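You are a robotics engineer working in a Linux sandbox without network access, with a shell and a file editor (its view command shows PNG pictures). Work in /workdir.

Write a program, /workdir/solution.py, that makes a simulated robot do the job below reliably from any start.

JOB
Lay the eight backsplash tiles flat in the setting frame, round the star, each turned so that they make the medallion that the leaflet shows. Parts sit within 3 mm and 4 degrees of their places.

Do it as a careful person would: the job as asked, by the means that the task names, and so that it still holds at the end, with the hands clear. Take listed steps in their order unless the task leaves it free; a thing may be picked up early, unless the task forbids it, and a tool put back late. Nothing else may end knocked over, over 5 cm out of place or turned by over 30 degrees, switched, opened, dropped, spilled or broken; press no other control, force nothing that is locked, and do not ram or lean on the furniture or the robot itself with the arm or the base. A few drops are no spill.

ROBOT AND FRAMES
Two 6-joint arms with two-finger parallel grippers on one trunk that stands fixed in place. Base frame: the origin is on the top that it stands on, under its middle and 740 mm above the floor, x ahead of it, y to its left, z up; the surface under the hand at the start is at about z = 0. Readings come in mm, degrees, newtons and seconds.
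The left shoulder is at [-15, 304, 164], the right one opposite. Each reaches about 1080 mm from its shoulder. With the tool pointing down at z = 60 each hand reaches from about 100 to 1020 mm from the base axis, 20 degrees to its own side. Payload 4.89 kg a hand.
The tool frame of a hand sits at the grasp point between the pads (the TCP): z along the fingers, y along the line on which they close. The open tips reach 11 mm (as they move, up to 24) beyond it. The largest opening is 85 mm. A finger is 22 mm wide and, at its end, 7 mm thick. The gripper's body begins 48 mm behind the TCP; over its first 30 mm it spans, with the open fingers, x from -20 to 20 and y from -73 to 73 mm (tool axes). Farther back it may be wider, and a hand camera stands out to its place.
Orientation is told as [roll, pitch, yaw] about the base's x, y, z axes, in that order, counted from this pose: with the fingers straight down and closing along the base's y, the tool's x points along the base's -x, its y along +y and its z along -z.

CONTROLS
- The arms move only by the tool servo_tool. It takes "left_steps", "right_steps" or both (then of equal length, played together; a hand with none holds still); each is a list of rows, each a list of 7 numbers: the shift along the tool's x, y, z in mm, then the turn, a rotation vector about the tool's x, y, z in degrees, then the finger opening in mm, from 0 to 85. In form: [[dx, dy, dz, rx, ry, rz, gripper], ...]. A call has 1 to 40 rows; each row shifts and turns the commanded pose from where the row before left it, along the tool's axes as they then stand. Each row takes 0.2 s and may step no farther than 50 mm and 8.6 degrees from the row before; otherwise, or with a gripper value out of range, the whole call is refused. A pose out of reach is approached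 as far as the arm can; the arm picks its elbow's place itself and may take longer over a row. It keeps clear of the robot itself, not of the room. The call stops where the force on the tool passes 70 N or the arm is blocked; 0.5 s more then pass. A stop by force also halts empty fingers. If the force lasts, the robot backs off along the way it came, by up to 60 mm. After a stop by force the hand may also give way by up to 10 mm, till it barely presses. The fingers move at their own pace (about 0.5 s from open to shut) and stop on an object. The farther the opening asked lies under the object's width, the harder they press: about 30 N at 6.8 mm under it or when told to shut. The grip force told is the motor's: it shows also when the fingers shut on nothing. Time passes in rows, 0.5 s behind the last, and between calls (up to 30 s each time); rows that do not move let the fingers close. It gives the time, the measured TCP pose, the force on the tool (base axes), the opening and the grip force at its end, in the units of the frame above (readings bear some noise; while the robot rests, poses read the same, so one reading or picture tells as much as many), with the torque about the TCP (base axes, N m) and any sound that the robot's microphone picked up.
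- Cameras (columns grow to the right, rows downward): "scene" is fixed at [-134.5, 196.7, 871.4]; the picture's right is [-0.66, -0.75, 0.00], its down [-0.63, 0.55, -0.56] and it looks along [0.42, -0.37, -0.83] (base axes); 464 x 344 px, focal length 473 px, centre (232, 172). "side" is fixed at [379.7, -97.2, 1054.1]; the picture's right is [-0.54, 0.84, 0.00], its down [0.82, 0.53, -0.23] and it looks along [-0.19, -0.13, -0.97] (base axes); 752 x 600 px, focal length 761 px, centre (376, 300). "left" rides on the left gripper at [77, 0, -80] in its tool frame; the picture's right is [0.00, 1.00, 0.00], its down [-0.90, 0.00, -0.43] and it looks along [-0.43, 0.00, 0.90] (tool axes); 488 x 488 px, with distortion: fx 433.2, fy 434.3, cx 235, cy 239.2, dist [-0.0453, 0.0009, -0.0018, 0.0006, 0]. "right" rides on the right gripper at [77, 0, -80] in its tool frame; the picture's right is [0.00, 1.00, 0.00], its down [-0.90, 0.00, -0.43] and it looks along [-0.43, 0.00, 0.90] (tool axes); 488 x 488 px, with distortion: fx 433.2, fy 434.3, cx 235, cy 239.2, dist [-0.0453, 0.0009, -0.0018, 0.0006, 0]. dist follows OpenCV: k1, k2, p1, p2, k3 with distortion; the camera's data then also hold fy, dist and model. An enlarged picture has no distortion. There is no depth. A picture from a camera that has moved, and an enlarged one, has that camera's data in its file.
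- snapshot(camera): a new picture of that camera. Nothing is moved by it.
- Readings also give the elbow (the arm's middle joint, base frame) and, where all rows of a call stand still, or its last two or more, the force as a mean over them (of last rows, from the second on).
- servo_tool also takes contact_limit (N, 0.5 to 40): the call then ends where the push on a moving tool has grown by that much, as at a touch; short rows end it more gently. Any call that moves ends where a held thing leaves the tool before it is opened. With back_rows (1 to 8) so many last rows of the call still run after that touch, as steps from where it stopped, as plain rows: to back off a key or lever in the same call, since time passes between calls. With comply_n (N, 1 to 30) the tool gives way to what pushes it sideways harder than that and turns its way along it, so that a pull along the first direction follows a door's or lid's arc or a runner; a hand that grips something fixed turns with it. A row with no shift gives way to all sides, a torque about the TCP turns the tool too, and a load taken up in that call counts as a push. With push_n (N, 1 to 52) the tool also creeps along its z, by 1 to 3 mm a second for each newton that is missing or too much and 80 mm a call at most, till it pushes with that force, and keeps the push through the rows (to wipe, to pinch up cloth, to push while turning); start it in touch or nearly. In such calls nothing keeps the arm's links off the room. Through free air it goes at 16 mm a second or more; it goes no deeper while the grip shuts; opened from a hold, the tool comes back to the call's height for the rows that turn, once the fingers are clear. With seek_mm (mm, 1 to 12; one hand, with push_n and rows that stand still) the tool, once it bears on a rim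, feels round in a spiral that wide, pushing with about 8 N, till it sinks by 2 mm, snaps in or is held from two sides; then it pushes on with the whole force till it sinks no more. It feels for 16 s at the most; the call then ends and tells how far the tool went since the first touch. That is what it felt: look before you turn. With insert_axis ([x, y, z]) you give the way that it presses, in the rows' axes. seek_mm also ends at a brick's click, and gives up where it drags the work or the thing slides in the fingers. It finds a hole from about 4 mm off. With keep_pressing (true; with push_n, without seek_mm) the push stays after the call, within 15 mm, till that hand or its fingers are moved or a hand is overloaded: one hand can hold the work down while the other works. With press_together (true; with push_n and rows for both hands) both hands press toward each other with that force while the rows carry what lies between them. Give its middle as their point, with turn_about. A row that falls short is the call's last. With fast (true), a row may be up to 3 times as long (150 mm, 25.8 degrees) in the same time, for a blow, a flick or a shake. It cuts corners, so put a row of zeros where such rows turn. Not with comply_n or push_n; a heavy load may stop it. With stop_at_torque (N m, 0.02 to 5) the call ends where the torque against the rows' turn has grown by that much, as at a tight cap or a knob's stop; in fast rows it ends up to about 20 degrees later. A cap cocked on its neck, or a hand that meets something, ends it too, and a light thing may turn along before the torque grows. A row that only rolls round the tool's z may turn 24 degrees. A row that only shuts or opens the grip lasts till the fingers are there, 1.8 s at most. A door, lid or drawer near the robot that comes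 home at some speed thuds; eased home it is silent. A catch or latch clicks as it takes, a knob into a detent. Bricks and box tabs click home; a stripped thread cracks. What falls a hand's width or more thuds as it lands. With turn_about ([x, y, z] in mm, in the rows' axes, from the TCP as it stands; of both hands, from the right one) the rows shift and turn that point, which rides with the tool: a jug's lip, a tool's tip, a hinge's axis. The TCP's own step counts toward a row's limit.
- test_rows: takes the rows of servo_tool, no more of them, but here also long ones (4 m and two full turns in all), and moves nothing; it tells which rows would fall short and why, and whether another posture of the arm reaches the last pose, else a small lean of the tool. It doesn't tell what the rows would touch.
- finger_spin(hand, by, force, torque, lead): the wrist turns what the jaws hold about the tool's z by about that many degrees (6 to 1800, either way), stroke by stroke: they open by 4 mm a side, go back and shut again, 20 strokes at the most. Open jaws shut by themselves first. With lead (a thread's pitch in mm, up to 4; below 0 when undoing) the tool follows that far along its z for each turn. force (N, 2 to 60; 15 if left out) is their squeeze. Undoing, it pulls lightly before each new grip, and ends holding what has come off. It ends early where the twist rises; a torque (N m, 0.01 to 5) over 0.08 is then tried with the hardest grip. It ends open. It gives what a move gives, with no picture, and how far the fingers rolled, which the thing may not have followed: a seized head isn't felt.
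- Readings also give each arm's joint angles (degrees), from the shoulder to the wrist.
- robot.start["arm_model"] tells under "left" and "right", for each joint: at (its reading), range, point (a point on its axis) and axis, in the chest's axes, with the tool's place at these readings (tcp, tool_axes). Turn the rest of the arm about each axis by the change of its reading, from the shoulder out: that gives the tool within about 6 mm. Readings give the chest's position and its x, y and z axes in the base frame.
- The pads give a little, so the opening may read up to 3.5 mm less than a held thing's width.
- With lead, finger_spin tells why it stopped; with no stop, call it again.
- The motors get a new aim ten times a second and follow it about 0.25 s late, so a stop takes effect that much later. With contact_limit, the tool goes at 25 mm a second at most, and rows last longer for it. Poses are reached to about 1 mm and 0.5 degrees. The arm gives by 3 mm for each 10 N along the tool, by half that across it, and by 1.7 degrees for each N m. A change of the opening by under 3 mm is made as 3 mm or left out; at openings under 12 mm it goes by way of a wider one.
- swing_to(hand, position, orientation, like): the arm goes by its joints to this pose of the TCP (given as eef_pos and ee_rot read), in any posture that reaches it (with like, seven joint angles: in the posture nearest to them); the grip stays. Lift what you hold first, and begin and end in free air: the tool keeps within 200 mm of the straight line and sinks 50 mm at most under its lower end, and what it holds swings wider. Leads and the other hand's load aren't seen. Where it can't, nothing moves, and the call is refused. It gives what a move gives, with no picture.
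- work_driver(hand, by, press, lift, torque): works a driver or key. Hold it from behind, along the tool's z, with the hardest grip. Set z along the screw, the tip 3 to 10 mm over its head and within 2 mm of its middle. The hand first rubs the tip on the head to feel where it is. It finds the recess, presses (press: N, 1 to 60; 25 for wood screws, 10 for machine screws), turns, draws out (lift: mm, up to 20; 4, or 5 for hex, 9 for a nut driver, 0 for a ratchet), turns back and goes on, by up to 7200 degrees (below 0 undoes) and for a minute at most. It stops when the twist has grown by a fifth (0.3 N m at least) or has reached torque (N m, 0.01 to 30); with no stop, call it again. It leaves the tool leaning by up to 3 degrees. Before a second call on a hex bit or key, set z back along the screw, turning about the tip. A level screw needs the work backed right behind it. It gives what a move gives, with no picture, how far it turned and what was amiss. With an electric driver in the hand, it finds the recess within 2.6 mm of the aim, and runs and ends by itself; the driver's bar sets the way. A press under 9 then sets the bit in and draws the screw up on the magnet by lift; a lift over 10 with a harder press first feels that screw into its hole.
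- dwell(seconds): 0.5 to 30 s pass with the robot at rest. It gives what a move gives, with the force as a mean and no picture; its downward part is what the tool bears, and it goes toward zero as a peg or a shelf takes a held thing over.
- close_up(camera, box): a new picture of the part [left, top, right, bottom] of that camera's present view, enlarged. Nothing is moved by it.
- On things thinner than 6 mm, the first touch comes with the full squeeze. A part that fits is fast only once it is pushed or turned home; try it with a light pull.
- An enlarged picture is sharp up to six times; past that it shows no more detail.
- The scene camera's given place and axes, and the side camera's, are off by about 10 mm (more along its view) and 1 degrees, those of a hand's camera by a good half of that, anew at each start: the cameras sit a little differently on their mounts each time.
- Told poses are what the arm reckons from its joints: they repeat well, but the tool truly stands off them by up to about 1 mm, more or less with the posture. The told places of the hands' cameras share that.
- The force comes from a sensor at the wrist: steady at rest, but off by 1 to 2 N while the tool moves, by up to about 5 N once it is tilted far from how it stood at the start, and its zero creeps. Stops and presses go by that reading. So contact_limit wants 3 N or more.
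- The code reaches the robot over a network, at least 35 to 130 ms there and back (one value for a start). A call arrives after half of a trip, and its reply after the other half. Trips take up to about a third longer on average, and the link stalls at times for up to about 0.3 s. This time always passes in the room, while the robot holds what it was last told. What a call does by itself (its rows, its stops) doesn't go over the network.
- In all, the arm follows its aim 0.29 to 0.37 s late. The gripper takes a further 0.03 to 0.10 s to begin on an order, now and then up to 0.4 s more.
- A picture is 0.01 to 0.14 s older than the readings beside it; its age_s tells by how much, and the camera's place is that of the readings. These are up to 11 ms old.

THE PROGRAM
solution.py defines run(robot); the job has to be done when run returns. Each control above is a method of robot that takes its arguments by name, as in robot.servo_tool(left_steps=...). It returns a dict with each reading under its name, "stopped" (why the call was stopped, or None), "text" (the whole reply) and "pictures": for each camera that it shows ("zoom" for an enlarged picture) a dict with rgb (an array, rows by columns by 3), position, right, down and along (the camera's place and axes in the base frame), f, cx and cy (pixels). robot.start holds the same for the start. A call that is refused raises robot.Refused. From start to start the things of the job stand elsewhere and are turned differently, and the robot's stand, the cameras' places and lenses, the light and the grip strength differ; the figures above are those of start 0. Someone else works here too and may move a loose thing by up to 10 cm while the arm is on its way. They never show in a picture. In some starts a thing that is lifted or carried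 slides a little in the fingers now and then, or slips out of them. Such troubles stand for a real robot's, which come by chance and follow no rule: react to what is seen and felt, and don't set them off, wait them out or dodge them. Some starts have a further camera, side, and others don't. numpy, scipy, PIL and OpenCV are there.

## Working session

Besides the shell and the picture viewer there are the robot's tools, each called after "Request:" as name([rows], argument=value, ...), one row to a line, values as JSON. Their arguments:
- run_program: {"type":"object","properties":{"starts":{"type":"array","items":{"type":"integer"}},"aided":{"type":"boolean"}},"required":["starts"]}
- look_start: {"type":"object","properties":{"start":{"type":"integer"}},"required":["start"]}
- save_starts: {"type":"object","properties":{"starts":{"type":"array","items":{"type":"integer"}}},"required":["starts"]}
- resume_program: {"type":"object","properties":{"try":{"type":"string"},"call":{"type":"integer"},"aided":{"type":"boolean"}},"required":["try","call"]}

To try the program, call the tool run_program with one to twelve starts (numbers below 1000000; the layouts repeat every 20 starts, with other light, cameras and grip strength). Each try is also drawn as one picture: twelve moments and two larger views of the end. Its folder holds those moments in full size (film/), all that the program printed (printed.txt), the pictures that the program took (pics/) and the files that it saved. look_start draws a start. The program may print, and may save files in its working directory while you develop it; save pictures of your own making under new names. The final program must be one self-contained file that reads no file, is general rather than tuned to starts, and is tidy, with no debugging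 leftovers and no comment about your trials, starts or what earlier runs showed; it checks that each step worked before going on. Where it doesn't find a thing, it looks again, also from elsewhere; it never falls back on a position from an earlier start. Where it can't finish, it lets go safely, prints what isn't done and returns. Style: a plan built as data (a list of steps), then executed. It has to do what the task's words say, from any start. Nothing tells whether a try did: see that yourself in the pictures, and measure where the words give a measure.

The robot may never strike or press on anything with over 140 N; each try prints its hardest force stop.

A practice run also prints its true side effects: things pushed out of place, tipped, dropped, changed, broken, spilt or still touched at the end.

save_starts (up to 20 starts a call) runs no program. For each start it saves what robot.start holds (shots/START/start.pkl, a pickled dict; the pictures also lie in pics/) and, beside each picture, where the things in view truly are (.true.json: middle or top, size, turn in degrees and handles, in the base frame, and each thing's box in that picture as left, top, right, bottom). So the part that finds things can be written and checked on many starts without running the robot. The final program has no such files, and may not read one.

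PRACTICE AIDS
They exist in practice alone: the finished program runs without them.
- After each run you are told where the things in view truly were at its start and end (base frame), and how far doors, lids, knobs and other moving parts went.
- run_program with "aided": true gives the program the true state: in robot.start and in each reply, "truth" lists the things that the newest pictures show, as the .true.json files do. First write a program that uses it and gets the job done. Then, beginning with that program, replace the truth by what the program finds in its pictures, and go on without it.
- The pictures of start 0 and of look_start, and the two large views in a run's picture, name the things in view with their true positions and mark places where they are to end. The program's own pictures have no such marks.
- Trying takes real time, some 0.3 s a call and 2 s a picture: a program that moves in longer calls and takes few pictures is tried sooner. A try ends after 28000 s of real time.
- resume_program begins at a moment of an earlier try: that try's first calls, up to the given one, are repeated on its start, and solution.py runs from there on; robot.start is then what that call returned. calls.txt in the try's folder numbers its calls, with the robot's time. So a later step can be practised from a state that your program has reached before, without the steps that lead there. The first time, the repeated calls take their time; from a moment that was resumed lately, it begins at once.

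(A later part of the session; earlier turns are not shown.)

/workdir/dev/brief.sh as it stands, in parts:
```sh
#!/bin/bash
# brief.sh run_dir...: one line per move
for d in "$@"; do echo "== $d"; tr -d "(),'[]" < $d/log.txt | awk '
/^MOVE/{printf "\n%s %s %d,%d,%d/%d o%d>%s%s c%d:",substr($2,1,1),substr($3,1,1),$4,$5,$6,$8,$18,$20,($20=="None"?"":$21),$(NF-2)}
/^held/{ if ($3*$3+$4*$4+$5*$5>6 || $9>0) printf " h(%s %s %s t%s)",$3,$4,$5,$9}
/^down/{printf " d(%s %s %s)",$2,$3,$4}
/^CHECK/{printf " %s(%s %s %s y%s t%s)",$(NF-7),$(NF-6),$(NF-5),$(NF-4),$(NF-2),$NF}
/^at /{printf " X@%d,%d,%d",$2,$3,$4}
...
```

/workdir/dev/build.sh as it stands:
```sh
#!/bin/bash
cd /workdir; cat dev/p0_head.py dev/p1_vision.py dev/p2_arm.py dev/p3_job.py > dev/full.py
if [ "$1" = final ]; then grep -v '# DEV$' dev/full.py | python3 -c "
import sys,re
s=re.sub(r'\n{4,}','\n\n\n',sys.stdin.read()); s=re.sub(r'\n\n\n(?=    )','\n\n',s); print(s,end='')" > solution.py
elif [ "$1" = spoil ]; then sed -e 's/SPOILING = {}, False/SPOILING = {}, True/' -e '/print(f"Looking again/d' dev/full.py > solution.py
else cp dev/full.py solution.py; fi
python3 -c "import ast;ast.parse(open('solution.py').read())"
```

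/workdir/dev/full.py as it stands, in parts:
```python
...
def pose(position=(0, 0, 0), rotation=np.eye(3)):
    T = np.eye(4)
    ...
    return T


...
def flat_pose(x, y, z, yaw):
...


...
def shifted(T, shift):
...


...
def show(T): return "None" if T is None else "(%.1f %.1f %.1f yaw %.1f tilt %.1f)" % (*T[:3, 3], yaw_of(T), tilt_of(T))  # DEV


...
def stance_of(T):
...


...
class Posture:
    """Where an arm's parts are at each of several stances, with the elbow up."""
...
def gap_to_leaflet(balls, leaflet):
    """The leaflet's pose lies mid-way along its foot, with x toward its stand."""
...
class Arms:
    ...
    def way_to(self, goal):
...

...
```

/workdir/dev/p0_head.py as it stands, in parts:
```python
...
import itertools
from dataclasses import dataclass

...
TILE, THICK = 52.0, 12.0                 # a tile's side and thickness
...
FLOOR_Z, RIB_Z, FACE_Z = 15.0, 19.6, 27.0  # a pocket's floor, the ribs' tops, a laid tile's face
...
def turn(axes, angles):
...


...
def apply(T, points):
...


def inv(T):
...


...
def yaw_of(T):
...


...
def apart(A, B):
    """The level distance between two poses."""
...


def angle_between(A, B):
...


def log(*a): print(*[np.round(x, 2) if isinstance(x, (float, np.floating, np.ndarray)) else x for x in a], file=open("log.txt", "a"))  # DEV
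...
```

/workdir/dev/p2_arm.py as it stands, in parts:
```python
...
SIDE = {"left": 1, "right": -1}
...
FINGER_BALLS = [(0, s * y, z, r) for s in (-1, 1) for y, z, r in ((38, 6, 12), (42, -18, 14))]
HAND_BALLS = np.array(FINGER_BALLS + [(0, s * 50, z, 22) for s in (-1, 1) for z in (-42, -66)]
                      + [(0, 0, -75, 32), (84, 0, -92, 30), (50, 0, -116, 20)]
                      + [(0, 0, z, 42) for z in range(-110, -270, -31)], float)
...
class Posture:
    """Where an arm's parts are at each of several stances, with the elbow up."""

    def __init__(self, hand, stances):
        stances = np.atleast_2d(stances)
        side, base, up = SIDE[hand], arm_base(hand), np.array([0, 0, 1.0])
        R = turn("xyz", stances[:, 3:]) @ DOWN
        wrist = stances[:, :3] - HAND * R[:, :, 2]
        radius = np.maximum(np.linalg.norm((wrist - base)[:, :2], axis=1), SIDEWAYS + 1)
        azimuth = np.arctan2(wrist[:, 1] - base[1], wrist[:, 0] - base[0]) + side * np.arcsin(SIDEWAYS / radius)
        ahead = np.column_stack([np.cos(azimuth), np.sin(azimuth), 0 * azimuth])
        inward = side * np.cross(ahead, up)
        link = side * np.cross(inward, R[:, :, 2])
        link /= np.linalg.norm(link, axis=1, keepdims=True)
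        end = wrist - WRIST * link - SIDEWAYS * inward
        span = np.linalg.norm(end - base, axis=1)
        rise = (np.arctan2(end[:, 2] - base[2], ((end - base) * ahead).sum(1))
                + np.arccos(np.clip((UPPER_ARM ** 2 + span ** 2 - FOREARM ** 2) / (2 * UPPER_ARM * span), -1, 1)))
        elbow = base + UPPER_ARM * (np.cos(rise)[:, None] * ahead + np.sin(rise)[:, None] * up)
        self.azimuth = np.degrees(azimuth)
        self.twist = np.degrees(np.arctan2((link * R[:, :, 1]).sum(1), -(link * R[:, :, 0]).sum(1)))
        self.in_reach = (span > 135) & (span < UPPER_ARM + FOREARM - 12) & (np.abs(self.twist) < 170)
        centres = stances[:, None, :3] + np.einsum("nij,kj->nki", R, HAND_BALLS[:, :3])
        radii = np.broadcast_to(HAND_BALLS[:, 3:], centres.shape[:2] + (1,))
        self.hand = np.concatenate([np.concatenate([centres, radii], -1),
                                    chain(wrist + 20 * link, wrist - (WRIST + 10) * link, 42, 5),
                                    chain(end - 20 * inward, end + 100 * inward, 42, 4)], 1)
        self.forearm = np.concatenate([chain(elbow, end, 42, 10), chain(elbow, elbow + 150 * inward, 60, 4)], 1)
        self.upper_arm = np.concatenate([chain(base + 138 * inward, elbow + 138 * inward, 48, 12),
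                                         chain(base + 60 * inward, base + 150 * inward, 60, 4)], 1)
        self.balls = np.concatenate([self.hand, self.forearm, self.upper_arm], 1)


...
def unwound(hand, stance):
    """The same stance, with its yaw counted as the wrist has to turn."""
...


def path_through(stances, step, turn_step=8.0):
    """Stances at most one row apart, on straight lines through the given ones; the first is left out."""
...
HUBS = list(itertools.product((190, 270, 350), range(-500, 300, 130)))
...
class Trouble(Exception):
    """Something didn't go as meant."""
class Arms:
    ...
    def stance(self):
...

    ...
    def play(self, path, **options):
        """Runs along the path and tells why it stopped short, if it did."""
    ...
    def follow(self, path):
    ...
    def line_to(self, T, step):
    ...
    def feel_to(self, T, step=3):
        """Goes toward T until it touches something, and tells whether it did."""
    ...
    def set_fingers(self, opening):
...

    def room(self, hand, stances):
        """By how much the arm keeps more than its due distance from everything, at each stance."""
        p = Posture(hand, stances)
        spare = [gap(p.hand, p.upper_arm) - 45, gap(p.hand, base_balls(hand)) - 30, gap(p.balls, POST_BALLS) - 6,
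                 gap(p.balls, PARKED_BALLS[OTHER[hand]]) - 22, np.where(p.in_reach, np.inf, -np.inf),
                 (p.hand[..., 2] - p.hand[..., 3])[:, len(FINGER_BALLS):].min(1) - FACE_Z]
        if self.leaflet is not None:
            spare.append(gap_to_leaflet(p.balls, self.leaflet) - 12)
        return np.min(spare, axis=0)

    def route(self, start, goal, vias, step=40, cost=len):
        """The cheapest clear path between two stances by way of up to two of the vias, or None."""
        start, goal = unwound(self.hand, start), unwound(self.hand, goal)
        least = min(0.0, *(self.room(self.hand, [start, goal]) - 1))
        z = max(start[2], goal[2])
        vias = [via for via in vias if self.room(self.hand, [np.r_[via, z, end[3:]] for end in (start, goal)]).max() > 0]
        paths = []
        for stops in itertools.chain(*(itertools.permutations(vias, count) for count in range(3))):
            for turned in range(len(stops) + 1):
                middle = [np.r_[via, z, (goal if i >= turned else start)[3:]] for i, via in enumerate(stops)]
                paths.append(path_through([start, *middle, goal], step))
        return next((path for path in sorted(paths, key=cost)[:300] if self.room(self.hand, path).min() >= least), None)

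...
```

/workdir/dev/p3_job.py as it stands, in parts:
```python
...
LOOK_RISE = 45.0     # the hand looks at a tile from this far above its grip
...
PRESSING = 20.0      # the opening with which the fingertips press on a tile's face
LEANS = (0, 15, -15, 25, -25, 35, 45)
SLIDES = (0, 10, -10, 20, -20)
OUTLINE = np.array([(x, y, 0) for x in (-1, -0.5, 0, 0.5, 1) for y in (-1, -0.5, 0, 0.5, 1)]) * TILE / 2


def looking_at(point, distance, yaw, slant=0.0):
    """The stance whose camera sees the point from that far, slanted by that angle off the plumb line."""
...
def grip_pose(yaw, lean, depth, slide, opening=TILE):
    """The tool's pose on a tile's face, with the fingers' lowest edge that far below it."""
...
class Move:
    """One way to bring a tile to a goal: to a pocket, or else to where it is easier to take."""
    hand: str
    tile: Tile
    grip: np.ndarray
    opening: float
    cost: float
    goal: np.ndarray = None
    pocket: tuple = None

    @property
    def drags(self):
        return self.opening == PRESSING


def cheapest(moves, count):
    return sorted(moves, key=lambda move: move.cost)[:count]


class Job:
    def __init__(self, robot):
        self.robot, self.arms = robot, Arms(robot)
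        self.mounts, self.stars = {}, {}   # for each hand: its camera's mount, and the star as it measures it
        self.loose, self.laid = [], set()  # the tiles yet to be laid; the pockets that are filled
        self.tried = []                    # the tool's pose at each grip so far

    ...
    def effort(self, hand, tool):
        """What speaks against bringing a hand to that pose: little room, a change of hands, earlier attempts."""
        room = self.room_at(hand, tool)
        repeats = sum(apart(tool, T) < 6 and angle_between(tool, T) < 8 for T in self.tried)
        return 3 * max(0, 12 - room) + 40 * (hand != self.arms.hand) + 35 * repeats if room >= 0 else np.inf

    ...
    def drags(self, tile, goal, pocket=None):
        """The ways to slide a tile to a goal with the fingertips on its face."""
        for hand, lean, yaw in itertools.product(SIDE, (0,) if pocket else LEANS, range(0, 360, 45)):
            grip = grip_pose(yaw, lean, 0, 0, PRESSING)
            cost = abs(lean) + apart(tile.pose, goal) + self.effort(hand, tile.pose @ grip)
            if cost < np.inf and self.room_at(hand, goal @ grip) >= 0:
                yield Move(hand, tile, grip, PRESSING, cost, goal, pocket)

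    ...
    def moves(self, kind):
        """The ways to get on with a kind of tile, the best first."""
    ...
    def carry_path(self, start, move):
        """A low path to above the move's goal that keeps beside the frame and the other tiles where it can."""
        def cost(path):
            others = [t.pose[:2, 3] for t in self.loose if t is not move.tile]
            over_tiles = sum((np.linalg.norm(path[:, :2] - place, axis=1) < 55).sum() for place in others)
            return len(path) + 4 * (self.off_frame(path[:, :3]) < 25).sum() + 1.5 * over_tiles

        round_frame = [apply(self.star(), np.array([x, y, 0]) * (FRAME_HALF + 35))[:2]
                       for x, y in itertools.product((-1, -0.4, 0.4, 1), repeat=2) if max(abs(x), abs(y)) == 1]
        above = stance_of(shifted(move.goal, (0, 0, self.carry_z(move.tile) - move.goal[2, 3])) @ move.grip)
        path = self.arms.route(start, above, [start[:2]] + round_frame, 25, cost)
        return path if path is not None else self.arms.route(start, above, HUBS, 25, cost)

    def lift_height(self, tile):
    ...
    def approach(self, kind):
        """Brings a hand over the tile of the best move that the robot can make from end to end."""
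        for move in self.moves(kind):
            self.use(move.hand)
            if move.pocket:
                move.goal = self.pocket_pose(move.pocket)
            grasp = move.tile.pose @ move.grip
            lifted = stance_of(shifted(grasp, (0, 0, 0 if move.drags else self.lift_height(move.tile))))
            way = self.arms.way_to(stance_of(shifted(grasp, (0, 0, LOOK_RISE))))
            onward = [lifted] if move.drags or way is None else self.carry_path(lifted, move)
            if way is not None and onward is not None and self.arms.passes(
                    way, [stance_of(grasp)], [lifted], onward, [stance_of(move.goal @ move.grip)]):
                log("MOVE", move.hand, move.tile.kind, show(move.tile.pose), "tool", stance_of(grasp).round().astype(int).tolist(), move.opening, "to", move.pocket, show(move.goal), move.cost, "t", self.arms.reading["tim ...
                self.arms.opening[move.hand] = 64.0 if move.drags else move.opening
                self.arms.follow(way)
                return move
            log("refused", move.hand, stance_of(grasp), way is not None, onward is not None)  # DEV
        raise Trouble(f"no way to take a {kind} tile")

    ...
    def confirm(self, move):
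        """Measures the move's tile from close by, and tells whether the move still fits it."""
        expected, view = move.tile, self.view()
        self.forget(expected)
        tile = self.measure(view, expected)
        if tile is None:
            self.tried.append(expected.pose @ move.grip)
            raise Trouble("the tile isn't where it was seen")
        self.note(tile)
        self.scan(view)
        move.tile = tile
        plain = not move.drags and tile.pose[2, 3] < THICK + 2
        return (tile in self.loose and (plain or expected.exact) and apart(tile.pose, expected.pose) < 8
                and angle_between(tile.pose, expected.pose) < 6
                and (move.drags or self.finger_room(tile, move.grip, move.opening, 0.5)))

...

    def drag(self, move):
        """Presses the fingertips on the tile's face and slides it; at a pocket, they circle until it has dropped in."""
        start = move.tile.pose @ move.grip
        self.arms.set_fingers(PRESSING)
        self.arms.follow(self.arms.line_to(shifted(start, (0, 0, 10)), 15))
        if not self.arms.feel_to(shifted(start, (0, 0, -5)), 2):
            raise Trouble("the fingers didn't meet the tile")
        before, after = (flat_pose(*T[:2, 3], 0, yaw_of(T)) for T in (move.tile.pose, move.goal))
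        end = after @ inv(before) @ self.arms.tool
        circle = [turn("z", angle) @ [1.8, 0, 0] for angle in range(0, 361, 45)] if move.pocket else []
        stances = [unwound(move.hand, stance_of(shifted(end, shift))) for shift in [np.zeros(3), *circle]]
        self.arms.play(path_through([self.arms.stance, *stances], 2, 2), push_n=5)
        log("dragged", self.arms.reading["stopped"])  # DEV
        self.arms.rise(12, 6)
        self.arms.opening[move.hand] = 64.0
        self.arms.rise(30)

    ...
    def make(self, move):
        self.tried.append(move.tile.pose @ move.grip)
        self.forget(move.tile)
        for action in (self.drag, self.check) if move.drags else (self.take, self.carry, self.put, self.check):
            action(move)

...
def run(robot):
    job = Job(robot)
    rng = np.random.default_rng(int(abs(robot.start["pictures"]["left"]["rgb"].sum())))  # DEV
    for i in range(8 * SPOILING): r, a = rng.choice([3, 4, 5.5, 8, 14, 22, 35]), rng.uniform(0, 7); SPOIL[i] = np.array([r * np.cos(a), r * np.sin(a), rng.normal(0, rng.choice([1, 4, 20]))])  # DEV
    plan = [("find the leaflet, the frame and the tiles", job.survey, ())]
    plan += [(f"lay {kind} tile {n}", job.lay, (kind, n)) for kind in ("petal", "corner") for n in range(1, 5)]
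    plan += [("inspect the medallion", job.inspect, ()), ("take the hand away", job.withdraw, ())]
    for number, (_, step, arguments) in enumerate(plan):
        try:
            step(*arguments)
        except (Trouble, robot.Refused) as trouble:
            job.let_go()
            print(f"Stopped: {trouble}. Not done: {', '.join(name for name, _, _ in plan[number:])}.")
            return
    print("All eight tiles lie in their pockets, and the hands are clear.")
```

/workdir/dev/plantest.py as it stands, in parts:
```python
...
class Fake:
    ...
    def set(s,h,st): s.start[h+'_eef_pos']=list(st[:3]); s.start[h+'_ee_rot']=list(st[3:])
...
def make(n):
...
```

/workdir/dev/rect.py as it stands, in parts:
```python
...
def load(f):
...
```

View /workdir/pics/z.png

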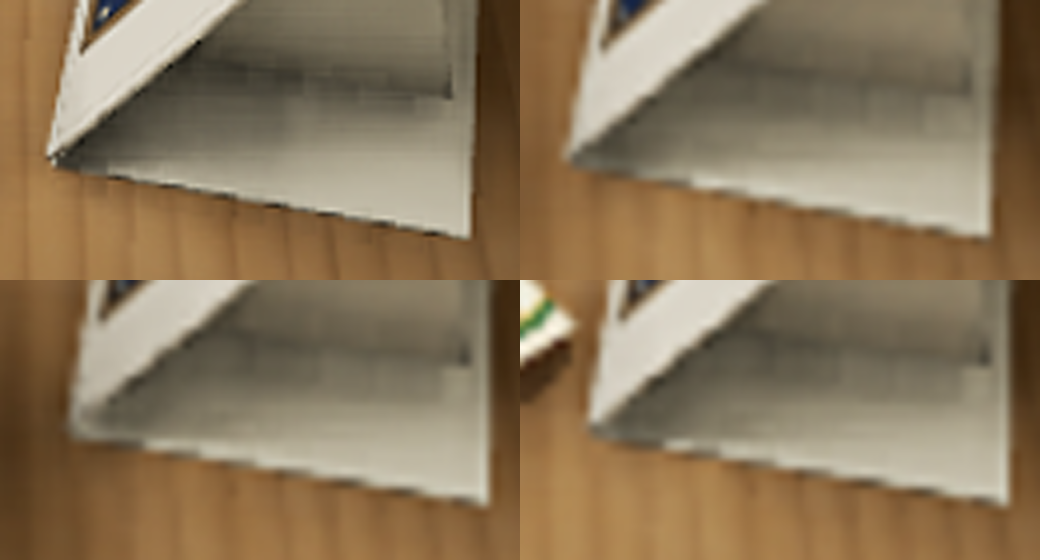

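```bash
cd /workdir; cat dev/plantest.py; cat dev/base.py | head -40; python3 -c "
import json
t=json.load(open('dev/truth.json')); print(type(t)); 
k=list(t)[0]; print(k); print(json.dumps(t['15'] if '15' in t else t[15])[:1500])"; ls shots/15 shots/15/pics
```

```text
import sys,json,time,glob,pickle
sys.path.insert(0,'/workdir/dev')
import numpy as np
import full as S
from full import *
TR=json.load(open('/workdir/dev/truth.json')); FR=json.load(open('/workdir/dev/frames.json'))
def leaflet_of(n):
    for f in sorted(glob.glob(f'/workdir/shots/{n}/pics/*.true.json')):
        for t in json.load(open(f))['things']:
            if t['name']=='leaflet':
                yaw=t['yaw']+90; c=np.array(t['centre']); d=turn('z',yaw)@[96.5,0,0]
                return flat_pose(c[0]-d[0],c[1]-d[1],0,yaw)
    return flat_pose(486,-162,0,9)
class Fake:
    def __init__(s):
        s.start={}; s.t=0
        for h in SIDE: s.set(h,SWING[h][-1] if h=='left' else SWING[h][0]); s.start[h+'_gripper_width']=85
        s.start['time_s']=0; s.start['stopped']=None
    def set(s,h,st): s.start[h+'_eef_pos']=list(st[:3]); s.start[h+'_ee_rot']=list(st[3:])
    def servo_tool(s,**k):
        for h in SIDE:
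            if h+'_steps' in k:
                T=tool_pose(np.r_[s.start[h+'_eef_pos'],s.start[h+'_ee_rot']])
                for r in k[h+'_steps']: T=T@small_pose(np.array(r[:6]))
                s.set(h,stance_of(T))
        return s.start
    def test_rows(s,**k): return {'text':'every row is in reach'}
def make(n):
    r=Fake(); j=Job(r); x,y,yaw=FR[str(n)]
    for h in SIDE: j.stars[h]=flat_pose(x,y,FACE_Z,yaw); j.mounts[h]=np.eye(4)
    j.arms.leaflet=leaflet_of(n)
    j.loose=[Tile({'p':'petal','c':'corner'}[k],flat_pose(x,y,THICK,yaw),1.0) for k,x,y,yaw in TR[str(n)] if k!='l']
    return r,j
if __name__=='__main__':
  S.log=lambda *a:None
  for n in map(int,sys.argv[1:]):
    r,j=make(n); out=[]; t0=time.time()
    try:
      for kind in('petal','corner'):
        for _ in range(12):
            if not j.open_pockets(kind): break
            t1=time.time(); m=j.approach(kind); j.forget(m.tile)
            g=stance_of(m.tile.pose@m.grip)
            lean=tilt_of(m.grip)
            out.append(f"{m.hand[0].upper()}{kind[0]}({m.tile.pose[0,3]:.0f},{m.tile.pose[1,3]:.0f})"+(f"lean{lean:.0f}" if lean>1 else "")+(f">{m.pocket[1]}" if m.pocket else f">T({m.goal[0,3]:.0f},{m.goal[1,3]:.0f})")+f"c{m.cost:.0f}"+(f"[{time.time()-t1:.0f}s]" if time.time()-t1>3 else ""))
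            r.set(m.hand,stance_of(shifted(m.goal@m.grip,(0,0,40))))
            if m.pocket: j.laid.add(m.pocket)
            else: j.note(Tile(kind,m.goal,1.0))
    except Trouble as e: out.append('FAIL '+str(e)+str([(t.kind,t.pose[:2,3].round()) for t in j.loose if t.kind==kind]))
    print(n,f"{time.time()-t0:.0f}s",' '.join(out),flush=True)
import numpy as np, cv2, time, pickle
from scipy.spatial.transform import Rotation as Rot
R0=np.diag([-1.,1,-1])
def rot(r=0,p=0,y=0): return Rot.from_euler('xyz',[r,p,y],degrees=True).as_matrix()@R0
class H:
    def __init__(s,robot):
        s.r=robot; s.last=robot.start; s.g={'left':85,'right':85}
    def pose(s,h): return np.array(s.last[h+'_eef_pos'],float),rot(*s.last[h+'_ee_rot'])
    def rows(s,p0,Ra,p1,Rb,g,step=45,ang=8):
        rv=Rot.from_matrix(Ra.T@Rb).as_rotvec(degrees=True)
        n=max(1,int(np.ceil(max(np.linalg.norm(p1-p0)/step,np.linalg.norm(rv)/ang))))
        out=[];R=Ra
        for i in range(n):
            out.append([*map(float,R.T@(p1-p0)/n),*map(float,rv/n),float(g)])
            R=R@Rot.from_rotvec(rv/n,degrees=True).as_matrix()
        return out
    def go(s,h,pts,g=None,step=45,quiet=False,**kw):
        if g is not None: s.g[h]=g
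        p,R=s.pose(h); rows=[]
        for q,e in pts:
            q=np.array(q,float); Q=rot(*e)
            rows+=s.rows(p,R,q,Q,s.g[h],step); p,R=q,Q
        for i in range(0,len(rows),40):
            t=time.time()
            s.last=s.r.servo_tool(**{h+'_steps':rows[i:i+40]},**kw)
        L=s.last
        if not quiet: print(h,'->',pts[-1],'|',L[h+'_eef_pos'],L[h+'_ee_rot'],'F',L[h+'_wrist_force'],'w',L[h+'_gripper_width'],L[h+'_gripper_force'],'q',L[h+'_joint angles'],L['stopped'],list(L['pictures']),'t',L['time_s'],round(time.time()-t,1))
        return L
    def test(s,h,pts):
        p,R=s.pose(h); rows=[]
        for q,e in pts:
            q=np.array(q,float); Q=rot(*e)
            rows+=s.rows(p,R,q,Q,s.g[h],2000,170); p,R=q,Q
        return s.r.test_rows(**{h+'_steps':rows})
<class 'dict'>
0
[["p", 309.0, 182.0, 32.0], ["p", 403.0, -348.0, -3.0], ["p", 105.0, 179.0, -167.0], ["p", 188.0, -470.0, -75.0], ["c", 265.0, -349.0, -147.0], ["c", 362.0, 50.0, 178.0], ["c", 248.0, 1.0, 177.0], ["c", 91.0, -263.0, -36.0], ["l", 568.0, -33.0, -100.0]]
shots/15:
pics
start.pkl

shots/15/pics:
000_left.json
000_left.png
000_left.true.json
000_right.json
000_right.png
000_right.true.json
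000_scene.json
000_scene.png
000_scene.true.json
000_side.json
000_side.png
000_side.true.json
```

```bash
cd /workdir; dev/build.sh; cat > dev/t7.py <<'E'
import sys; sys.path.insert(0,'/workdir/dev')
from plantest import *
S.log=lambda *a:None
for f in sorted(glob.glob('/workdir/shots/15/pics/*.true.json'))[:4]:
    for t in json.load(open(f))['things']:
        if t['name']=='leaflet': print(t)
r,j=make(15); true=j.arms.leaflet; print(show(true))
j.arms.leaflet=flat_pose(474,-15,0,-10)
x,y=295,-149.7
ahead=Posture('right',np.r_[x,y,70,0,0,0]).azimuth[0]
def rep(name,p):
    P=Posture('right',p); g=gap_to_leaflet(P.balls,true); i=g.argmin()
    each=[gap_to_leaflet(P.balls[i:i+1,k:k+1],true)[0] for k in range(P.balls.shape[1])]
    print(name,len(p),g.min().round(1),p[i].round(),'ball',np.argmin(each))
    if g.min()<30: print(np.c_[p,g].round().astype(int))
r.set('right',looking_at((300,170,0),500,0,0))
for z, twist, shift in ((170, -30, 30), (70, -135, 0), (70, -45, 0), (70, 45, 0), (70, 135, 0), (170, 60, -30)):
    g=np.r_[x,y+shift,z,0,0,ahead+twist]; p=j.arms.way_to(g); rep('cal',p); r.set('right',g)
j.loose=[t for t in j.loose if t.pose[1,3]>-400]
for m in j.moves('petal'): break
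grasp=m.tile.pose@m.grip; print(stance_of(grasp),m.pocket)
way=j.arms.way_to(stance_of(shifted(grasp,(0,0,LOOK_RISE)))); rep('way',way)
lifted=stance_of(shifted(grasp,(0,0,j.lift_height(m.tile)))); rep('carry',j.carry_path(lifted,m))
E
python3 dev/t7.py; for n in 029 033 036 040 046 049; do cat runs/016_start15/pics/${n}_right.json | cut -c1-170; echo; done
```

```text
{'name': 'leaflet', 'centre': [568.0, -33.0, 133.0], 'size': [420.0, 193.0, 265.0], 'yaw': -100.0, 'tilt': 0, 'foot_top_z': [0.0, 265.0], 'box': [-22, 11, 317, 499]}
{'name': 'leaflet', 'centre': [568.0, -33.0, 133.0], 'size': [420.0, 193.0, 265.0], 'yaw': -100.0, 'tilt': 0, 'foot_top_z': [0.0, 265.0], 'box': [330, -22, 495, 186]}
{'name': 'leaflet', 'centre': [568.0, -33.0, 133.0], 'size': [420.0, 193.0, 265.0], 'yaw': -100.0, 'tilt': 0, 'foot_top_z': [0.0, 265.0], 'box': [285, 68, 386, 215]}
{'name': 'leaflet', 'centre': [568.0, -33.0, 133.0], 'size': [420.0, 193.0, 265.0], 'yaw': -100.0, 'tilt': 0, 'foot_top_z': [0.0, 265.0], 'box': [199, 77, 400, 227]}
(473.0 -16.2 0.0 yaw -10.0 tilt 0.0)
cal 10 198.5 [ 295. -120.  170.    0.    0.   -3.] ball 0
cal 14 119.0 [ 295. -150.   70.    0.    0. -108.] ball 2
cal 12 118.7 [ 295. -150.   70.    0.    0. -100.] ball 2
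cal 12 119.0 [ 295. -150.   70.    0.    0.   72.] ball 0
cal 12 104.9 [ 295. -150.   70.    0.    0.  162.] ball 9
cal 10 111.0 [ 295. -153.   80.    0.    0.  155.] ball 9
[ 403.  -348.    23.5    0.     0.    87. ] ('petal', 3)
way 6 80.8 [ 367. -292.  102.    0.    0.   87.] ball 4
carry 18 18.9 [ 435. -207.   60.    0.    0.   -0.] ball 0
[[ 414 -329   60    0    0   87   80]
 [ 424 -309   60    0    0   87   59]
 [ 435 -290   60    0    0   87   38]
 [ 435 -282   60    0    0   79   38]
 [ 435 -275   60    0    0   71   37]
 [ 435 -267   60    0    0   63   36]
 [ 435 -260   60    0    0   55   35]
 [ 435 -252   60    0    0   47   33]
 [ 435 -245   60    0    0   40   31]
 [ 435 -237   60    0    0   32   30]
 [ 435 -229   60    0    0   24   27]
 [ 435 -222   60    0    0   16   23]
 [ 435 -214   60    0    0    8   20]
 [ 435 -207   60    0    0    0   19]
 [ 414 -193   60    0    0    0   32]
 [ 394 -179   60    0    0    0   51]
 [ 373 -165   60    0    0    0   71]
 [ 353 -151   60    0    0    0   91]]
{"position": [266.1, -224.6, 148.6], "right": [-0.9505, 0.3109, 0.0031], "down": [0.2814, 0.8562, 0.4333], "along": [0.1321, 0.4126, -0.9012], "f": 433.2, "cx": 235.0, "c

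{"position": [363.1, -174.5, 150.9], "right": [-0.3032, -0.9529, -0.0022], "down": [-0.8611, 0.273, 0.4289], "along": [-0.4081, 0.1319, -0.9033], "f": 433.2, "cx": 235.0,

{"position": [286.8, -258.1, 250.3], "right": [-0.9989, 0.0463, 0.0032], "down": [0.0432, 0.9014, 0.4309], "along": [0.0171, 0.4306, -0.9024], "f": 433.2, "cx": 235.0, "c

{"position": [398.9, -423.4, 148.8], "right": [-0.999, 0.0447, -0.0012], "down": [0.0399, 0.9032, 0.4273], "along": [0.0202, 0.4268, -0.9041], "f": 433.2, "cx": 235.0, "c

{"position": [400.0, -425.8, 138.8], "right": [-0.999, 0.0453, 0.0001], "down": [0.0408, 0.8998, 0.4345], "along": [0.0196, 0.4341, -0.9007], "f": 433.2, "cx": 235.0, "cy

{"position": [272.9, -150.1, 138.6], "right": [-0.0083, 1.0, 0.0002], "down": [0.9033, 0.0075, 0.4291], "along": [0.4291, 0.0037, -0.9033], "f": 433.2, "cx": 235.0, "cy":
```

```bash
cd /workdir; dev/brief.sh runs/016_start1004 runs/016_start1002 runs/016_start1007 runs/016_start1018 runs/016_start17 runs/015_start16 runs/012_start14 runs/012_start19 | grep -E "==|o20"
```

```text
== runs/016_start1004
r p 247,-149,32/89 o20>petal1 c8: drag False(0.3 -9.7 5.8 y-0.6 t15.5)
l c 362,-208,31/178 o20>corner2 c9:
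l c 361,-208,29/178 o20>corner2 c8: drag False(-3.7 0.8 2.2 y-1.5 t5.8)
l c 356,-208,29/178 o20>corner2 c3: drag True(-1.0 1.1 0.0 y-0.2 t0.2)
l c 242,-215,31/89 o20>corner1 c7:
l c 242,-214,31/89 o20>corner1 c7: drag False(-3.4 -0.1 2.7 y1.3 t5.9)
l c 239,-211,29/91 o20>corner1 c3: drag False(-2.6 -0.4 2.5 y0.9 t5.6)
l c 240,-210,29/91 o20>corner1 c2: drag False(-2.4 -0.1 2.3 y0.7 t6.0)
l c 239,-210,29/90 o20>corner1 c2: drag False(-2.7 -0.1 2.2 y0.8 t6.1)
l c 239,-210,29/91 o20>corner1 c2: drag False(-3.2 -0.1 1.7 y0.2 t5.8)
l c 239,-211,28/90 o20>corner1 c3: drag True(-1.0 1.2 -0.1 y-0.0 t0.1)
l c 241,-92,31/12 o20>corner0 c3:
l c 242,-92,33/12 o20>corner0 c3: drag False(4.0 -0.8 6.3 y9.1 t11.6)
l c 243,-95,33/9 o20>corner0 c4: drag False(0.8 -2.8 2.6 y3.1 t6.0)
l c 239,-97,29/3 o20>corner0 c2: drag False(0.8 -3.4 2.2 y2.2 t6.1)
l c 239,-98,29/2 o20>corner0 c3: drag False(0.8 -3.0 2.4 y1.4 t5.9)
l c 240,-97,29/1 o20>corner0 c3: drag False(0.8 -1.9 2.5 y1.0 t5.6)
l c 239,-96,29/1 o20>corner0 c2: drag False(0.2 -2.5 0.9 y0.8 t5.3)
l c 239,-97,27/1 o20>corner0 c2: drag False(0.7 -1.9 2.1 y0.5 t5.4)
l c 239,-96,29/0 o20>corner0 c2: drag False(0.7 -3.2 2.2 y0.4 t6.1)
l c 239,-98,29/0 o20>corner0 c3: drag False(0.5 -3.2 1.4 y0.4 t6.2)
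l c 239,-98,28/0 o20>corner0 c3: drag False(0.5 -2.3 1.2 y0.1 t6.1)
l c 239,-97,28/0 o20>corner0 c37: drag False(0.6 -1.6 2.7 y0.2 t5.0)
l c 239,-96,29/0 o20>corner0 c36: drag False(1.0 -2.5 2.3 y-0.2 t6.0)
l c 240,-97,29/0 o20>corner0 c37: drag False(0.9 -3.2 2.4 y-0.1 t5.7)
l c 240,-98,29/0 o20>corner0 c38: drag False(1.1 -3.2 2.8 y0.0 t6.1)
== runs/016_start1002
r p 242,-51,33/96 o20>petal1 c4: drag False(-1.1 -4.8 7.2 y6.9 t13.5)
r p 243,-51,34/96 o20>petal1 c4: drag False(-1.1 -4.4 6.8 y6.9 t13.8)
r p 242,-51,33/96 o20>petal1 c4: drag False(-3.8 -6.3 6.7 y7.4 t8.4)
l p 353,-45,28/-88 o20>petal3 c4: drag False(-1.5 0.5 1.8 y1.4 t5.6)
l p 352,-48,28/-88 o20>petal3 c1: drag True(0.8 0.1 -0.4 y-0.2 t0.4)
l c 238,6,31/0 o20>corner0 c1:
l c 350,-106,31/179 o20>corner2 c1:
l c 350,-106,28/179 o20>corner2 c1: drag True(-0.8 0.7 -0.8 y-0.3 t0.5)
== runs/016_start1007
l p 248,-157,28/-177 o20>petal2 c4: drag False(-4.3 0.5 2.2 y2.4 t6.0)
l p 248,-158,29/-177 o20>petal2 c4: drag False(-4.2 0.4 2.1 y2.1 t5.4)
l p 248,-158,29/-178 o20>petal2 c4: drag False(-4.8 0.5 1.8 y1.4 t5.8)
l p 249,-158,28/-178 o20>petal2 c4: drag False(-5.4 0.5 2.0 y1.0 t5.9)
l p 250,-158,29/-179 o20>petal2 c5: drag False(-4.6 0.6 2.3 y0.7 t5.4)
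l p 249,-158,29/-179 o20>petal2 c4: drag False(-3.5 0.3 1.8 y0.5 t5.5)
l p 248,-158,28/-179 o20>petal2 c3: drag False(-2.3 0.8 1.7 y0.6 t5.6)
l p 246,-158,28/-179 o20>petal2 c2: drag True(-1.0 1.1 -0.8 y-0.0 t0.2)
l c 301,-155,31/-179 o20>corner2 c2:
l c 300,-155,28/179 o20>corner2 c2: drag False(-0.9 -1.5 2.5 y0.3 t5.4)
l c 302,-156,29/180 o20>corner2 c1: drag True(-1.4 -1.0 0.1 y-0.2 t0.8)
l c 188,-151,31/90 o20>corner1 c5:
l c 188,-151,32/89 o20>corner1 c6: drag False(5.9 -0.9 6.0 y-0.4 t14.4)
l c 189,-151,33/89 o20>corner1 c5: drag False(4.3 -1.0 2.4 y-0.2 t6.2)
l c 189,-153,29/89 o20>corner1 c4: drag True(0.6 -0.9 -0.8 y-0.1 t0.6)
l c 198,-39,31/13 o20>corner0 c10:
l c 197,-39,33/13 o20>corner0 c10: drag False(11.4 3.6 6.3 y10.0 t14.5)
l c 200,-40,33/9 o20>corner0 c11: drag False(12.4 2.7 6.9 y7.0 t15.1)
== runs/016_start1018
l p 299,-93,29/-1 o20>petal0 c3: drag True(0.6 0.7 -0.7 y-0.1 t0.3)
l c 238,-209,31/88 o20>corner1 c3:
l c 238,-209,28/88 o20>corner1 c2: drag False(-4.3 -0.2 1.6 y-1.2 t5.6)
l c 238,-210,28/88 o20>corner1 c4: drag False(-5.0 -0.3 2.1 y-0.8 t6.0)
l c 239,-211,29/89 o20>corner1 c5: drag False(-6.1 -0.3 1.9 y-0.0 t6.6)
l c 238,-212,28/89 o20>corner1 c6: drag False(-6.5 -1.0 2.7 y-0.1 t6.1)
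l c 239,-213,29/89 o20>corner1 c6: drag False(-3.7 -1.0 1.8 y-0.1 t5.6)
l c 239,-210,28/89 o20>corner1 c3: drag False(-3.3 -0.9 2.3 y0.1 t6.1)
l c 239,-209,29/89 o20>corner1 c3: drag False(-3.5 -0.9 2.1 y0.1 t5.4)
l c 239,-210,29/89 o20>corner1 c3: drag False(-5.1 -1.4 1.6 y0.0 t5.8)
l c 240,-211,28/89 o20>corner1 c40: drag False(-3.4 -0.8 2.1 y-0.1 t5.8)
l c 239,-210,29/89 o20>corner1 c38: drag False(-3.6 -0.7 1.9 y0.0 t6.5)
l c 239,-210,28/89 o20>corner1 c38: drag False(-3.0 -0.3 1.5 y0.2 t6.4)
l c 239,-209,28/90 o20>corner1 c38: drag False(-5.5 -0.3 1.4 y-0.1 t6.3)
l c 238,-212,28/89 o20>corner1 c40: drag False(-7.6 0.1 -0.5 y-1.2 t6.9)
l c 238,-214,26/88 o20>corner1 c42:
l c 238,-211,28/89 o20>corner1 c40: drag False(-5.6 -0.2 2.6 y0.1 t5.5)
l c 238,-212,29/90 o20>corner1 c40: drag False(-2.9 -1.1 1.9 y-0.1 t6.0)
l c 239,-209,28/89 o20>corner1 c38: drag True(-1.0 -1.2 -0.9 y-0.0 t0.5)
r c 352,-207,31/-179 o20>corner2 c0:
== runs/016_start17
l p 300,-205,29/-178 o20>petal2 c4: drag False(-2.6 0.8 1.6 y-0.0 t5.4)
l p 298,-205,28/-179 o20>petal2 c2: drag False(-2.0 1.6 1.4 y0.0 t5.4)
l p 298,-206,28/-179 o20>petal2 c2: drag False(-2.8 1.5 1.3 y-0.2 t5.2)
l p 298,-206,28/-179 o20>petal2 c3: drag False(-3.1 1.0 1.6 y-0.1 t5.6)
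l p 299,-205,28/-179 o20>petal2 c3: drag True(-1.1 1.1 -0.8 y-0.1 t0.2)
r p 351,-149,28/-87 o20>petal3 c0: drag True(1.0 -0.1 -0.6 y-0.6 t0.4)
r c 353,-201,31/-173 o20>corner2 c4:
r c 353,-202,34/-173 o20>corner2 c4: drag False(-2.6 -4.2 8.8 y6.5 t15.5)
r c 354,-201,35/-173 o20>corner2 c4: drag False(-5.1 -4.5 7.9 y6.9 t14.4)
r c 356,-201,34/-172 o20>corner2 c6: drag False(-3.1 -3.8 7.2 y6.2 t13.7)
r c 354,-202,34/-173 o20>corner2 c4: drag False(-3.1 -4.0 6.4 y6.8 t11.8)
r c 354,-201,33/-172 o20>corner2 c5: drag False(-6.8 0.2 2.4 y2.1 t5.0)
r c 358,-206,29/-177 o20>corner2 c6: drag False(-7.0 1.0 2.3 y1.1 t6.2)
r c 358,-206,29/-178 o20>corner2 c7: drag False(-5.8 1.0 2.3 y0.7 t6.5)
r c 357,-206,29/-178 o20>corner2 c5: drag False(-5.9 1.4 2.0 y0.6 t6.3)
r c 357,-207,29/-178 o20>corner2 c6: drag False(-4.7 1.4 2.0 y0.1 t5.4)
r c 356,-207,29/-179 o20>corner2 c4: drag False(-3.3 1.7 1.9 y0.2 t5.5)
r c 355,-207,28/-179 o20>corner2 c3: drag True(-0.5 1.3 -0.2 y-0.6 t0.9)
r c 242,-91,31/0 o20>corner0 c5:
r c 241,-92,29/0 o20>corner0 c4: drag True(1.6 0.6 -0.9 y-0.3 t0.7)
== runs/015_start16
== runs/012_start14
r p 237,-151,28/88 o20>petal1 c2: drag True(-0.6 -0.6 -0.5 y-0.1 t0.4)
r p 352,-147,28/-89 o20>petal3 c2: drag True(0.8 0.3 -0.7 y0.0 t0.5)
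r c 238,-87,31/8 o20>corner0 c5:
r c 238,-87,34/8 o20>corner0 c5: drag False(-0.3 3.3 5.2 y7.8 t7.5)
r c 239,-89,32/7 o20>corner0 c3: drag True(-1.7 -0.9 0.2 y0.0 t0.9)
r c 240,-196,31/85 o20>corner1 c10:
l c 240,-195,33/85 o20>corner1 c50: drag True(0.1 0.6 -0.5 y-0.3 t1.0)
== runs/012_start19
l c 234,-152,31/92 o20>corner1 c5:
l c 234,-151,31/92 o20>corner1 c6: drag True(-0.9 0.5 -0.2 y-0.6 t0.5)
l c 356,-155,31/-179 o20>corner2 c4:
l c 354,-155,27/-179 o20>corner2 c3: drag True(-0.3 1.0 -0.4 y-0.8 t0.2)
l c 358,-38,31/-92 o20>corner3 c8:
l c 358,-38,31/-92 o20>corner3 c7: drag True(-0.8 1.4 0.1 y0.5 t0.6)dev/brief.sh: line 3: runs/015_start16/log.txt: No such file or directory
```

```bash
cd /workdir; cp -r dev dev_bak_$(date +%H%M) ; python3 - <<'E'
import re
p='dev/p2_arm.py'; s=open(p).read()
def rep(a,b):
    global s
    assert s.count(a)==1,(a,s.count(a)); s=s.replace(a,b)
rep('''    """Where an arm's parts are at each of several stances, with the elbow up."""

    def __init__(self, hand, stances):
        stances = np.atleast_2d(stances)
''','''    """Where an arm's parts are at each of several stances, with the elbow up; load is balls in the tool's frame."""

    def __init__(self, hand, stances, load=()):
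        stances, on_tool = np.atleast_2d(stances), np.vstack([HAND_BALLS, *load])
''')
rep('''np.einsum("nij,kj->nki", R, HAND_BALLS[:, :3])
        radii = np.broadcast_to(HAND_BALLS[:, 3:],''','''np.einsum("nij,kj->nki", R, on_tool[:, :3])
        radii = np.broadcast_to(on_tool[:, 3:],''')
rep('''    def room(self, hand, stances):''','''    def room(self, hand, stances, load=()):''')
rep('''        p = Posture(hand, stances)
        spare''','''        p = Posture(hand, stances, load)
        spare''')
rep('''(p.hand[..., 2] - p.hand[..., 3])[:, len(FINGER_BALLS):].min(1) - FACE_Z]''','''(p.hand[..., 2] - p.hand[..., 3])[:, len(FINGER_BALLS):len(HAND_BALLS)].min(1) - FACE_Z]''')
rep('''    def route(self, start, goal, vias, step=40, cost=len):
        """The cheapest clear path between two stances by way of up to two of the vias, or None."""
        start, goal = unwound(self.hand, start), unwound(self.hand, goal)
        least = min(0.0, *(self.room(self.hand, [start, goal]) - 1))
        z = max(start[2], goal[2])
        vias = [via for via in vias if self.room(self.hand, [np.r_[via, z, end[3:]] for end in (start, goal)]).max() > 0]
''','''    def route(self, start, goal, vias, step=40, cost=len, load=()):
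        """The cheapest clear path between two stances by way of up to two of the vias, or None."""
        def room(stances):
            return self.room(self.hand, stances, load)

        start, goal = unwound(self.hand, start), unwound(self.hand, goal)
        least = min(0.0, *(room([start, goal]) - 1))
        z = max(start[2], goal[2])
        vias = [via for via in vias if room([np.r_[via, z, end[3:]] for end in (start, goal)]).max() > 0]
''')
rep('''if self.room(self.hand, path).min() >= least), None)''','''if room(path).min() >= least), None)''')
open(p,'w').write(s)

p='dev/p3_job.py'; s=open(p).read()
rep('''        path = self.arms.route(start, above, [start[:2]] + round_frame, 25, cost)
        return path if path is not None else self.arms.route(start, above, HUBS, 25, cost)
''','''        load = [np.r_[corner, 8] for corner in apply(inv(move.grip), UNDERSIDE)]
        paths = (self.arms.route(start, above, vias, 25, cost, load) for vias in ([start[:2]] + round_frame, HUBS))
        return next((path for path in paths if path is not None), None)
''')
rep('''OUTLINE = np.array([(x, y, 0) for x in (-1, -0.5, 0, 0.5, 1) for y in (-1, -0.5, 0, 0.5, 1)]) * TILE / 2
''','''OUTLINE = np.array([(x, y, 0) for x in (-1, -0.5, 0, 0.5, 1) for y in (-1, -0.5, 0, 0.5, 1)]) * TILE / 2
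UNDERSIDE = np.array([(x * TILE / 2, y * TILE / 2, -THICK) for x in (-1, 1) for y in (-1, 1)])
''')
# drags
rep('''        self.tried = []                    # the tool's pose at each grip so far''','''        self.tried = []                    # the moves begun so far''')
rep('''        repeats = sum(apart(tool, T) < 6 and angle_between(tool, T) < 8 for T in self.tried)''','''        repeats = sum(apart(tool, m.grasp) < 6 and angle_between(tool, m.grasp) < 8 for m in self.tried)''')
rep('''    @property
    def drags(self):
        return self.opening == PRESSING
''','''    @property
    def grasp(self):
        return self.tile.pose @ self.grip

    @property
    def drags(self):
        return self.opening == PRESSING
''')
rep('''        for hand, lean, yaw in itertools.product(SIDE, (0,) if pocket else LEANS, range(0, 360, 45)):
            grip = grip_pose(yaw, lean, 0, 0, PRESSING)
            cost = abs(lean) + apart(tile.pose, goal) + self.effort(hand, tile.pose @ grip)
''','''        repeats = sum(move.drags and apart(move.tile.pose, tile.pose) < 10 for move in self.tried)
        for hand, lean, yaw in itertools.product(SIDE, (0,) if pocket else LEANS, range(0, 360, 45)):
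            grip = grip_pose(yaw, lean, 0, 0, PRESSING)
            cost = abs(lean) + apart(tile.pose, goal) + 12 * repeats + self.effort(hand, tile.pose @ grip)
''')
rep('''            grasp = move.tile.pose @ move.grip
            lifted''','''            grasp = move.grasp
            lifted''')
rep('''            self.tried.append(expected.pose @ move.grip)''','''            self.tried.append(move)''')
rep('''        grasp = move.tile.pose @ move.grip
        self.arms.follow(self.arms.line_to(shifted(grasp, (0, 0, 22)), 15))
        if self.arms.feel_to(grasp, 4) or np.linalg.norm(self.arms.stance[:3] - grasp[:3, 3]) > 2.5:''','''        self.arms.follow(self.arms.line_to(shifted(move.grasp, (0, 0, 22)), 15))
        if self.arms.feel_to(move.grasp, 4) or np.linalg.norm(self.arms.stance[:3] - move.grasp[:3, 3]) > 2.5:''')
rep('''        self.tried.append(move.tile.pose @ move.grip)
        self.forget''','''        self.tried.append(replace(move))
        self.forget''')
a=s.index('    def drag(self, move):'); b=s.index('        log("dragged"')
s=s[:a]+'''    def drag(self, move):
        """Slides a tile with the fingertips on its face. They slip on the glaze, so at a pocket they go on past it."""
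        self.arms.set_fingers(PRESSING)
        self.arms.follow(self.arms.line_to(shifted(move.grasp, (0, 0, 10)), 15))
        if not self.arms.feel_to(shifted(move.grasp, (0, 0, -5)), 2):
            raise Trouble("the fingers didn't meet the tile")
        before, after = (flat_pose(*apply(T, UNDERSIDE).mean(0)[:2], 0, yaw_of(T)) for T in (move.tile.pose, move.goal))
        end, way = after @ inv(before) @ self.arms.tool, (after - before)[:3, 3]
        beyond = [turn("z", angle) @ way * length / max(np.linalg.norm(way), 0.1)
                  for angle, length in ((0, 5), (35, 7), (-35, 7), (0, 9))] if move.pocket else []
        stances = [unwound(move.hand, stance_of(shifted(end, shift))) for shift in [np.zeros(3), *beyond]]
        self.arms.play(path_through([self.arms.stance, *stances], 2, 2), push_n=5)
'''+s[b:]
rep("rng.choice([3, 4, 5.5, 8, 14, 22, 35])","rng.choice([3, 4, 5, 6, 8])")
rep("rng.choice([1, 4, 20])","rng.choice([1, 1, 5])")
open(p,'w').write(s)
p='dev/p0_head.py'; s=open(p).read()
rep("from dataclasses import dataclass","from dataclasses import dataclass, replace")
open(p,'w').write(s)
E
dev/build.sh; python3 dev/t7.py | tail -3; sed -n 1,60p dev/mc.py; nproc
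```

```text
[ 403.  -348.    23.5    0.     0.    87. ] ('petal', 3)
way 6 80.8 [ 367. -292.  102.    0.    0.   87.] ball 4
carry 17 87.8 [ 352. -174.   60.    0.    0.   -0.] ball 0
from plantest import *
S.log=lambda *a:None
rng=np.random.default_rng(int(sys.argv[1])); N=int(sys.argv[2]); t0=time.time(); cnt=0; kinds={}
while cnt<N and time.time()-t0<500:
    n=rng.integers(20); r,j=make(n); t=j.loose[rng.integers(8)]
    d=turn('z',rng.uniform(0,360))@[rng.uniform(55,100),0,0]
    T=shifted(t.pose,d)@flat_pose(0,0,0,rng.uniform(-20,20))
    pts=apply(T,OUTLINE*1.1)
    if j.heights(pts,t).max()>0: continue
    b=np.column_stack([pts[:,:2],np.zeros((len(pts),2))])
    if gap_to_leaflet(b,j.arms.leaflet)<3: continue
    if min(np.hypot(pts[:,0]-60,np.abs(pts[:,1])-420).min()-80,np.hypot(pts[:,0],pts[:,1]).min()-48)<0: continue
    cnt+=1; t.pose=T; t.exact=True
    j.loose=[u for u in j.loose if u is t or u.kind!=t.kind]
    out=[]; t1=time.time()
    try:
        for _ in range(5):
            m=j.approach(t.kind); j.forget(m.tile)
            out.append(('drag' if m.drags else 'lay' if m.pocket else 'shift')+('' if m.tile.kind==t.kind else '-other'))
            r.set(m.hand,stance_of(shifted(m.goal@m.grip,(0,0,40))))
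            if m.pocket: break
            j.note(Tile(m.tile.kind,m.goal,1.0))
    except Trouble as e: out.append('FAIL')
    k=' '.join(out); kinds[k]=kinds.get(k,0)+1
    if k not in('lay','shift lay') or time.time()-t1>8: print(n,T[:2,3].round(),round(yaw_of(T)),k,'%.0fs'%(time.time()-t1),'rb %.0f'%np.hypot(T[0,3]-60,abs(T[1,3])-420),'leaf',apply(inv(j.arms.leaflet),T[:3,3])[:2].round(),flush=True)
print(cnt,kinds)
2
```

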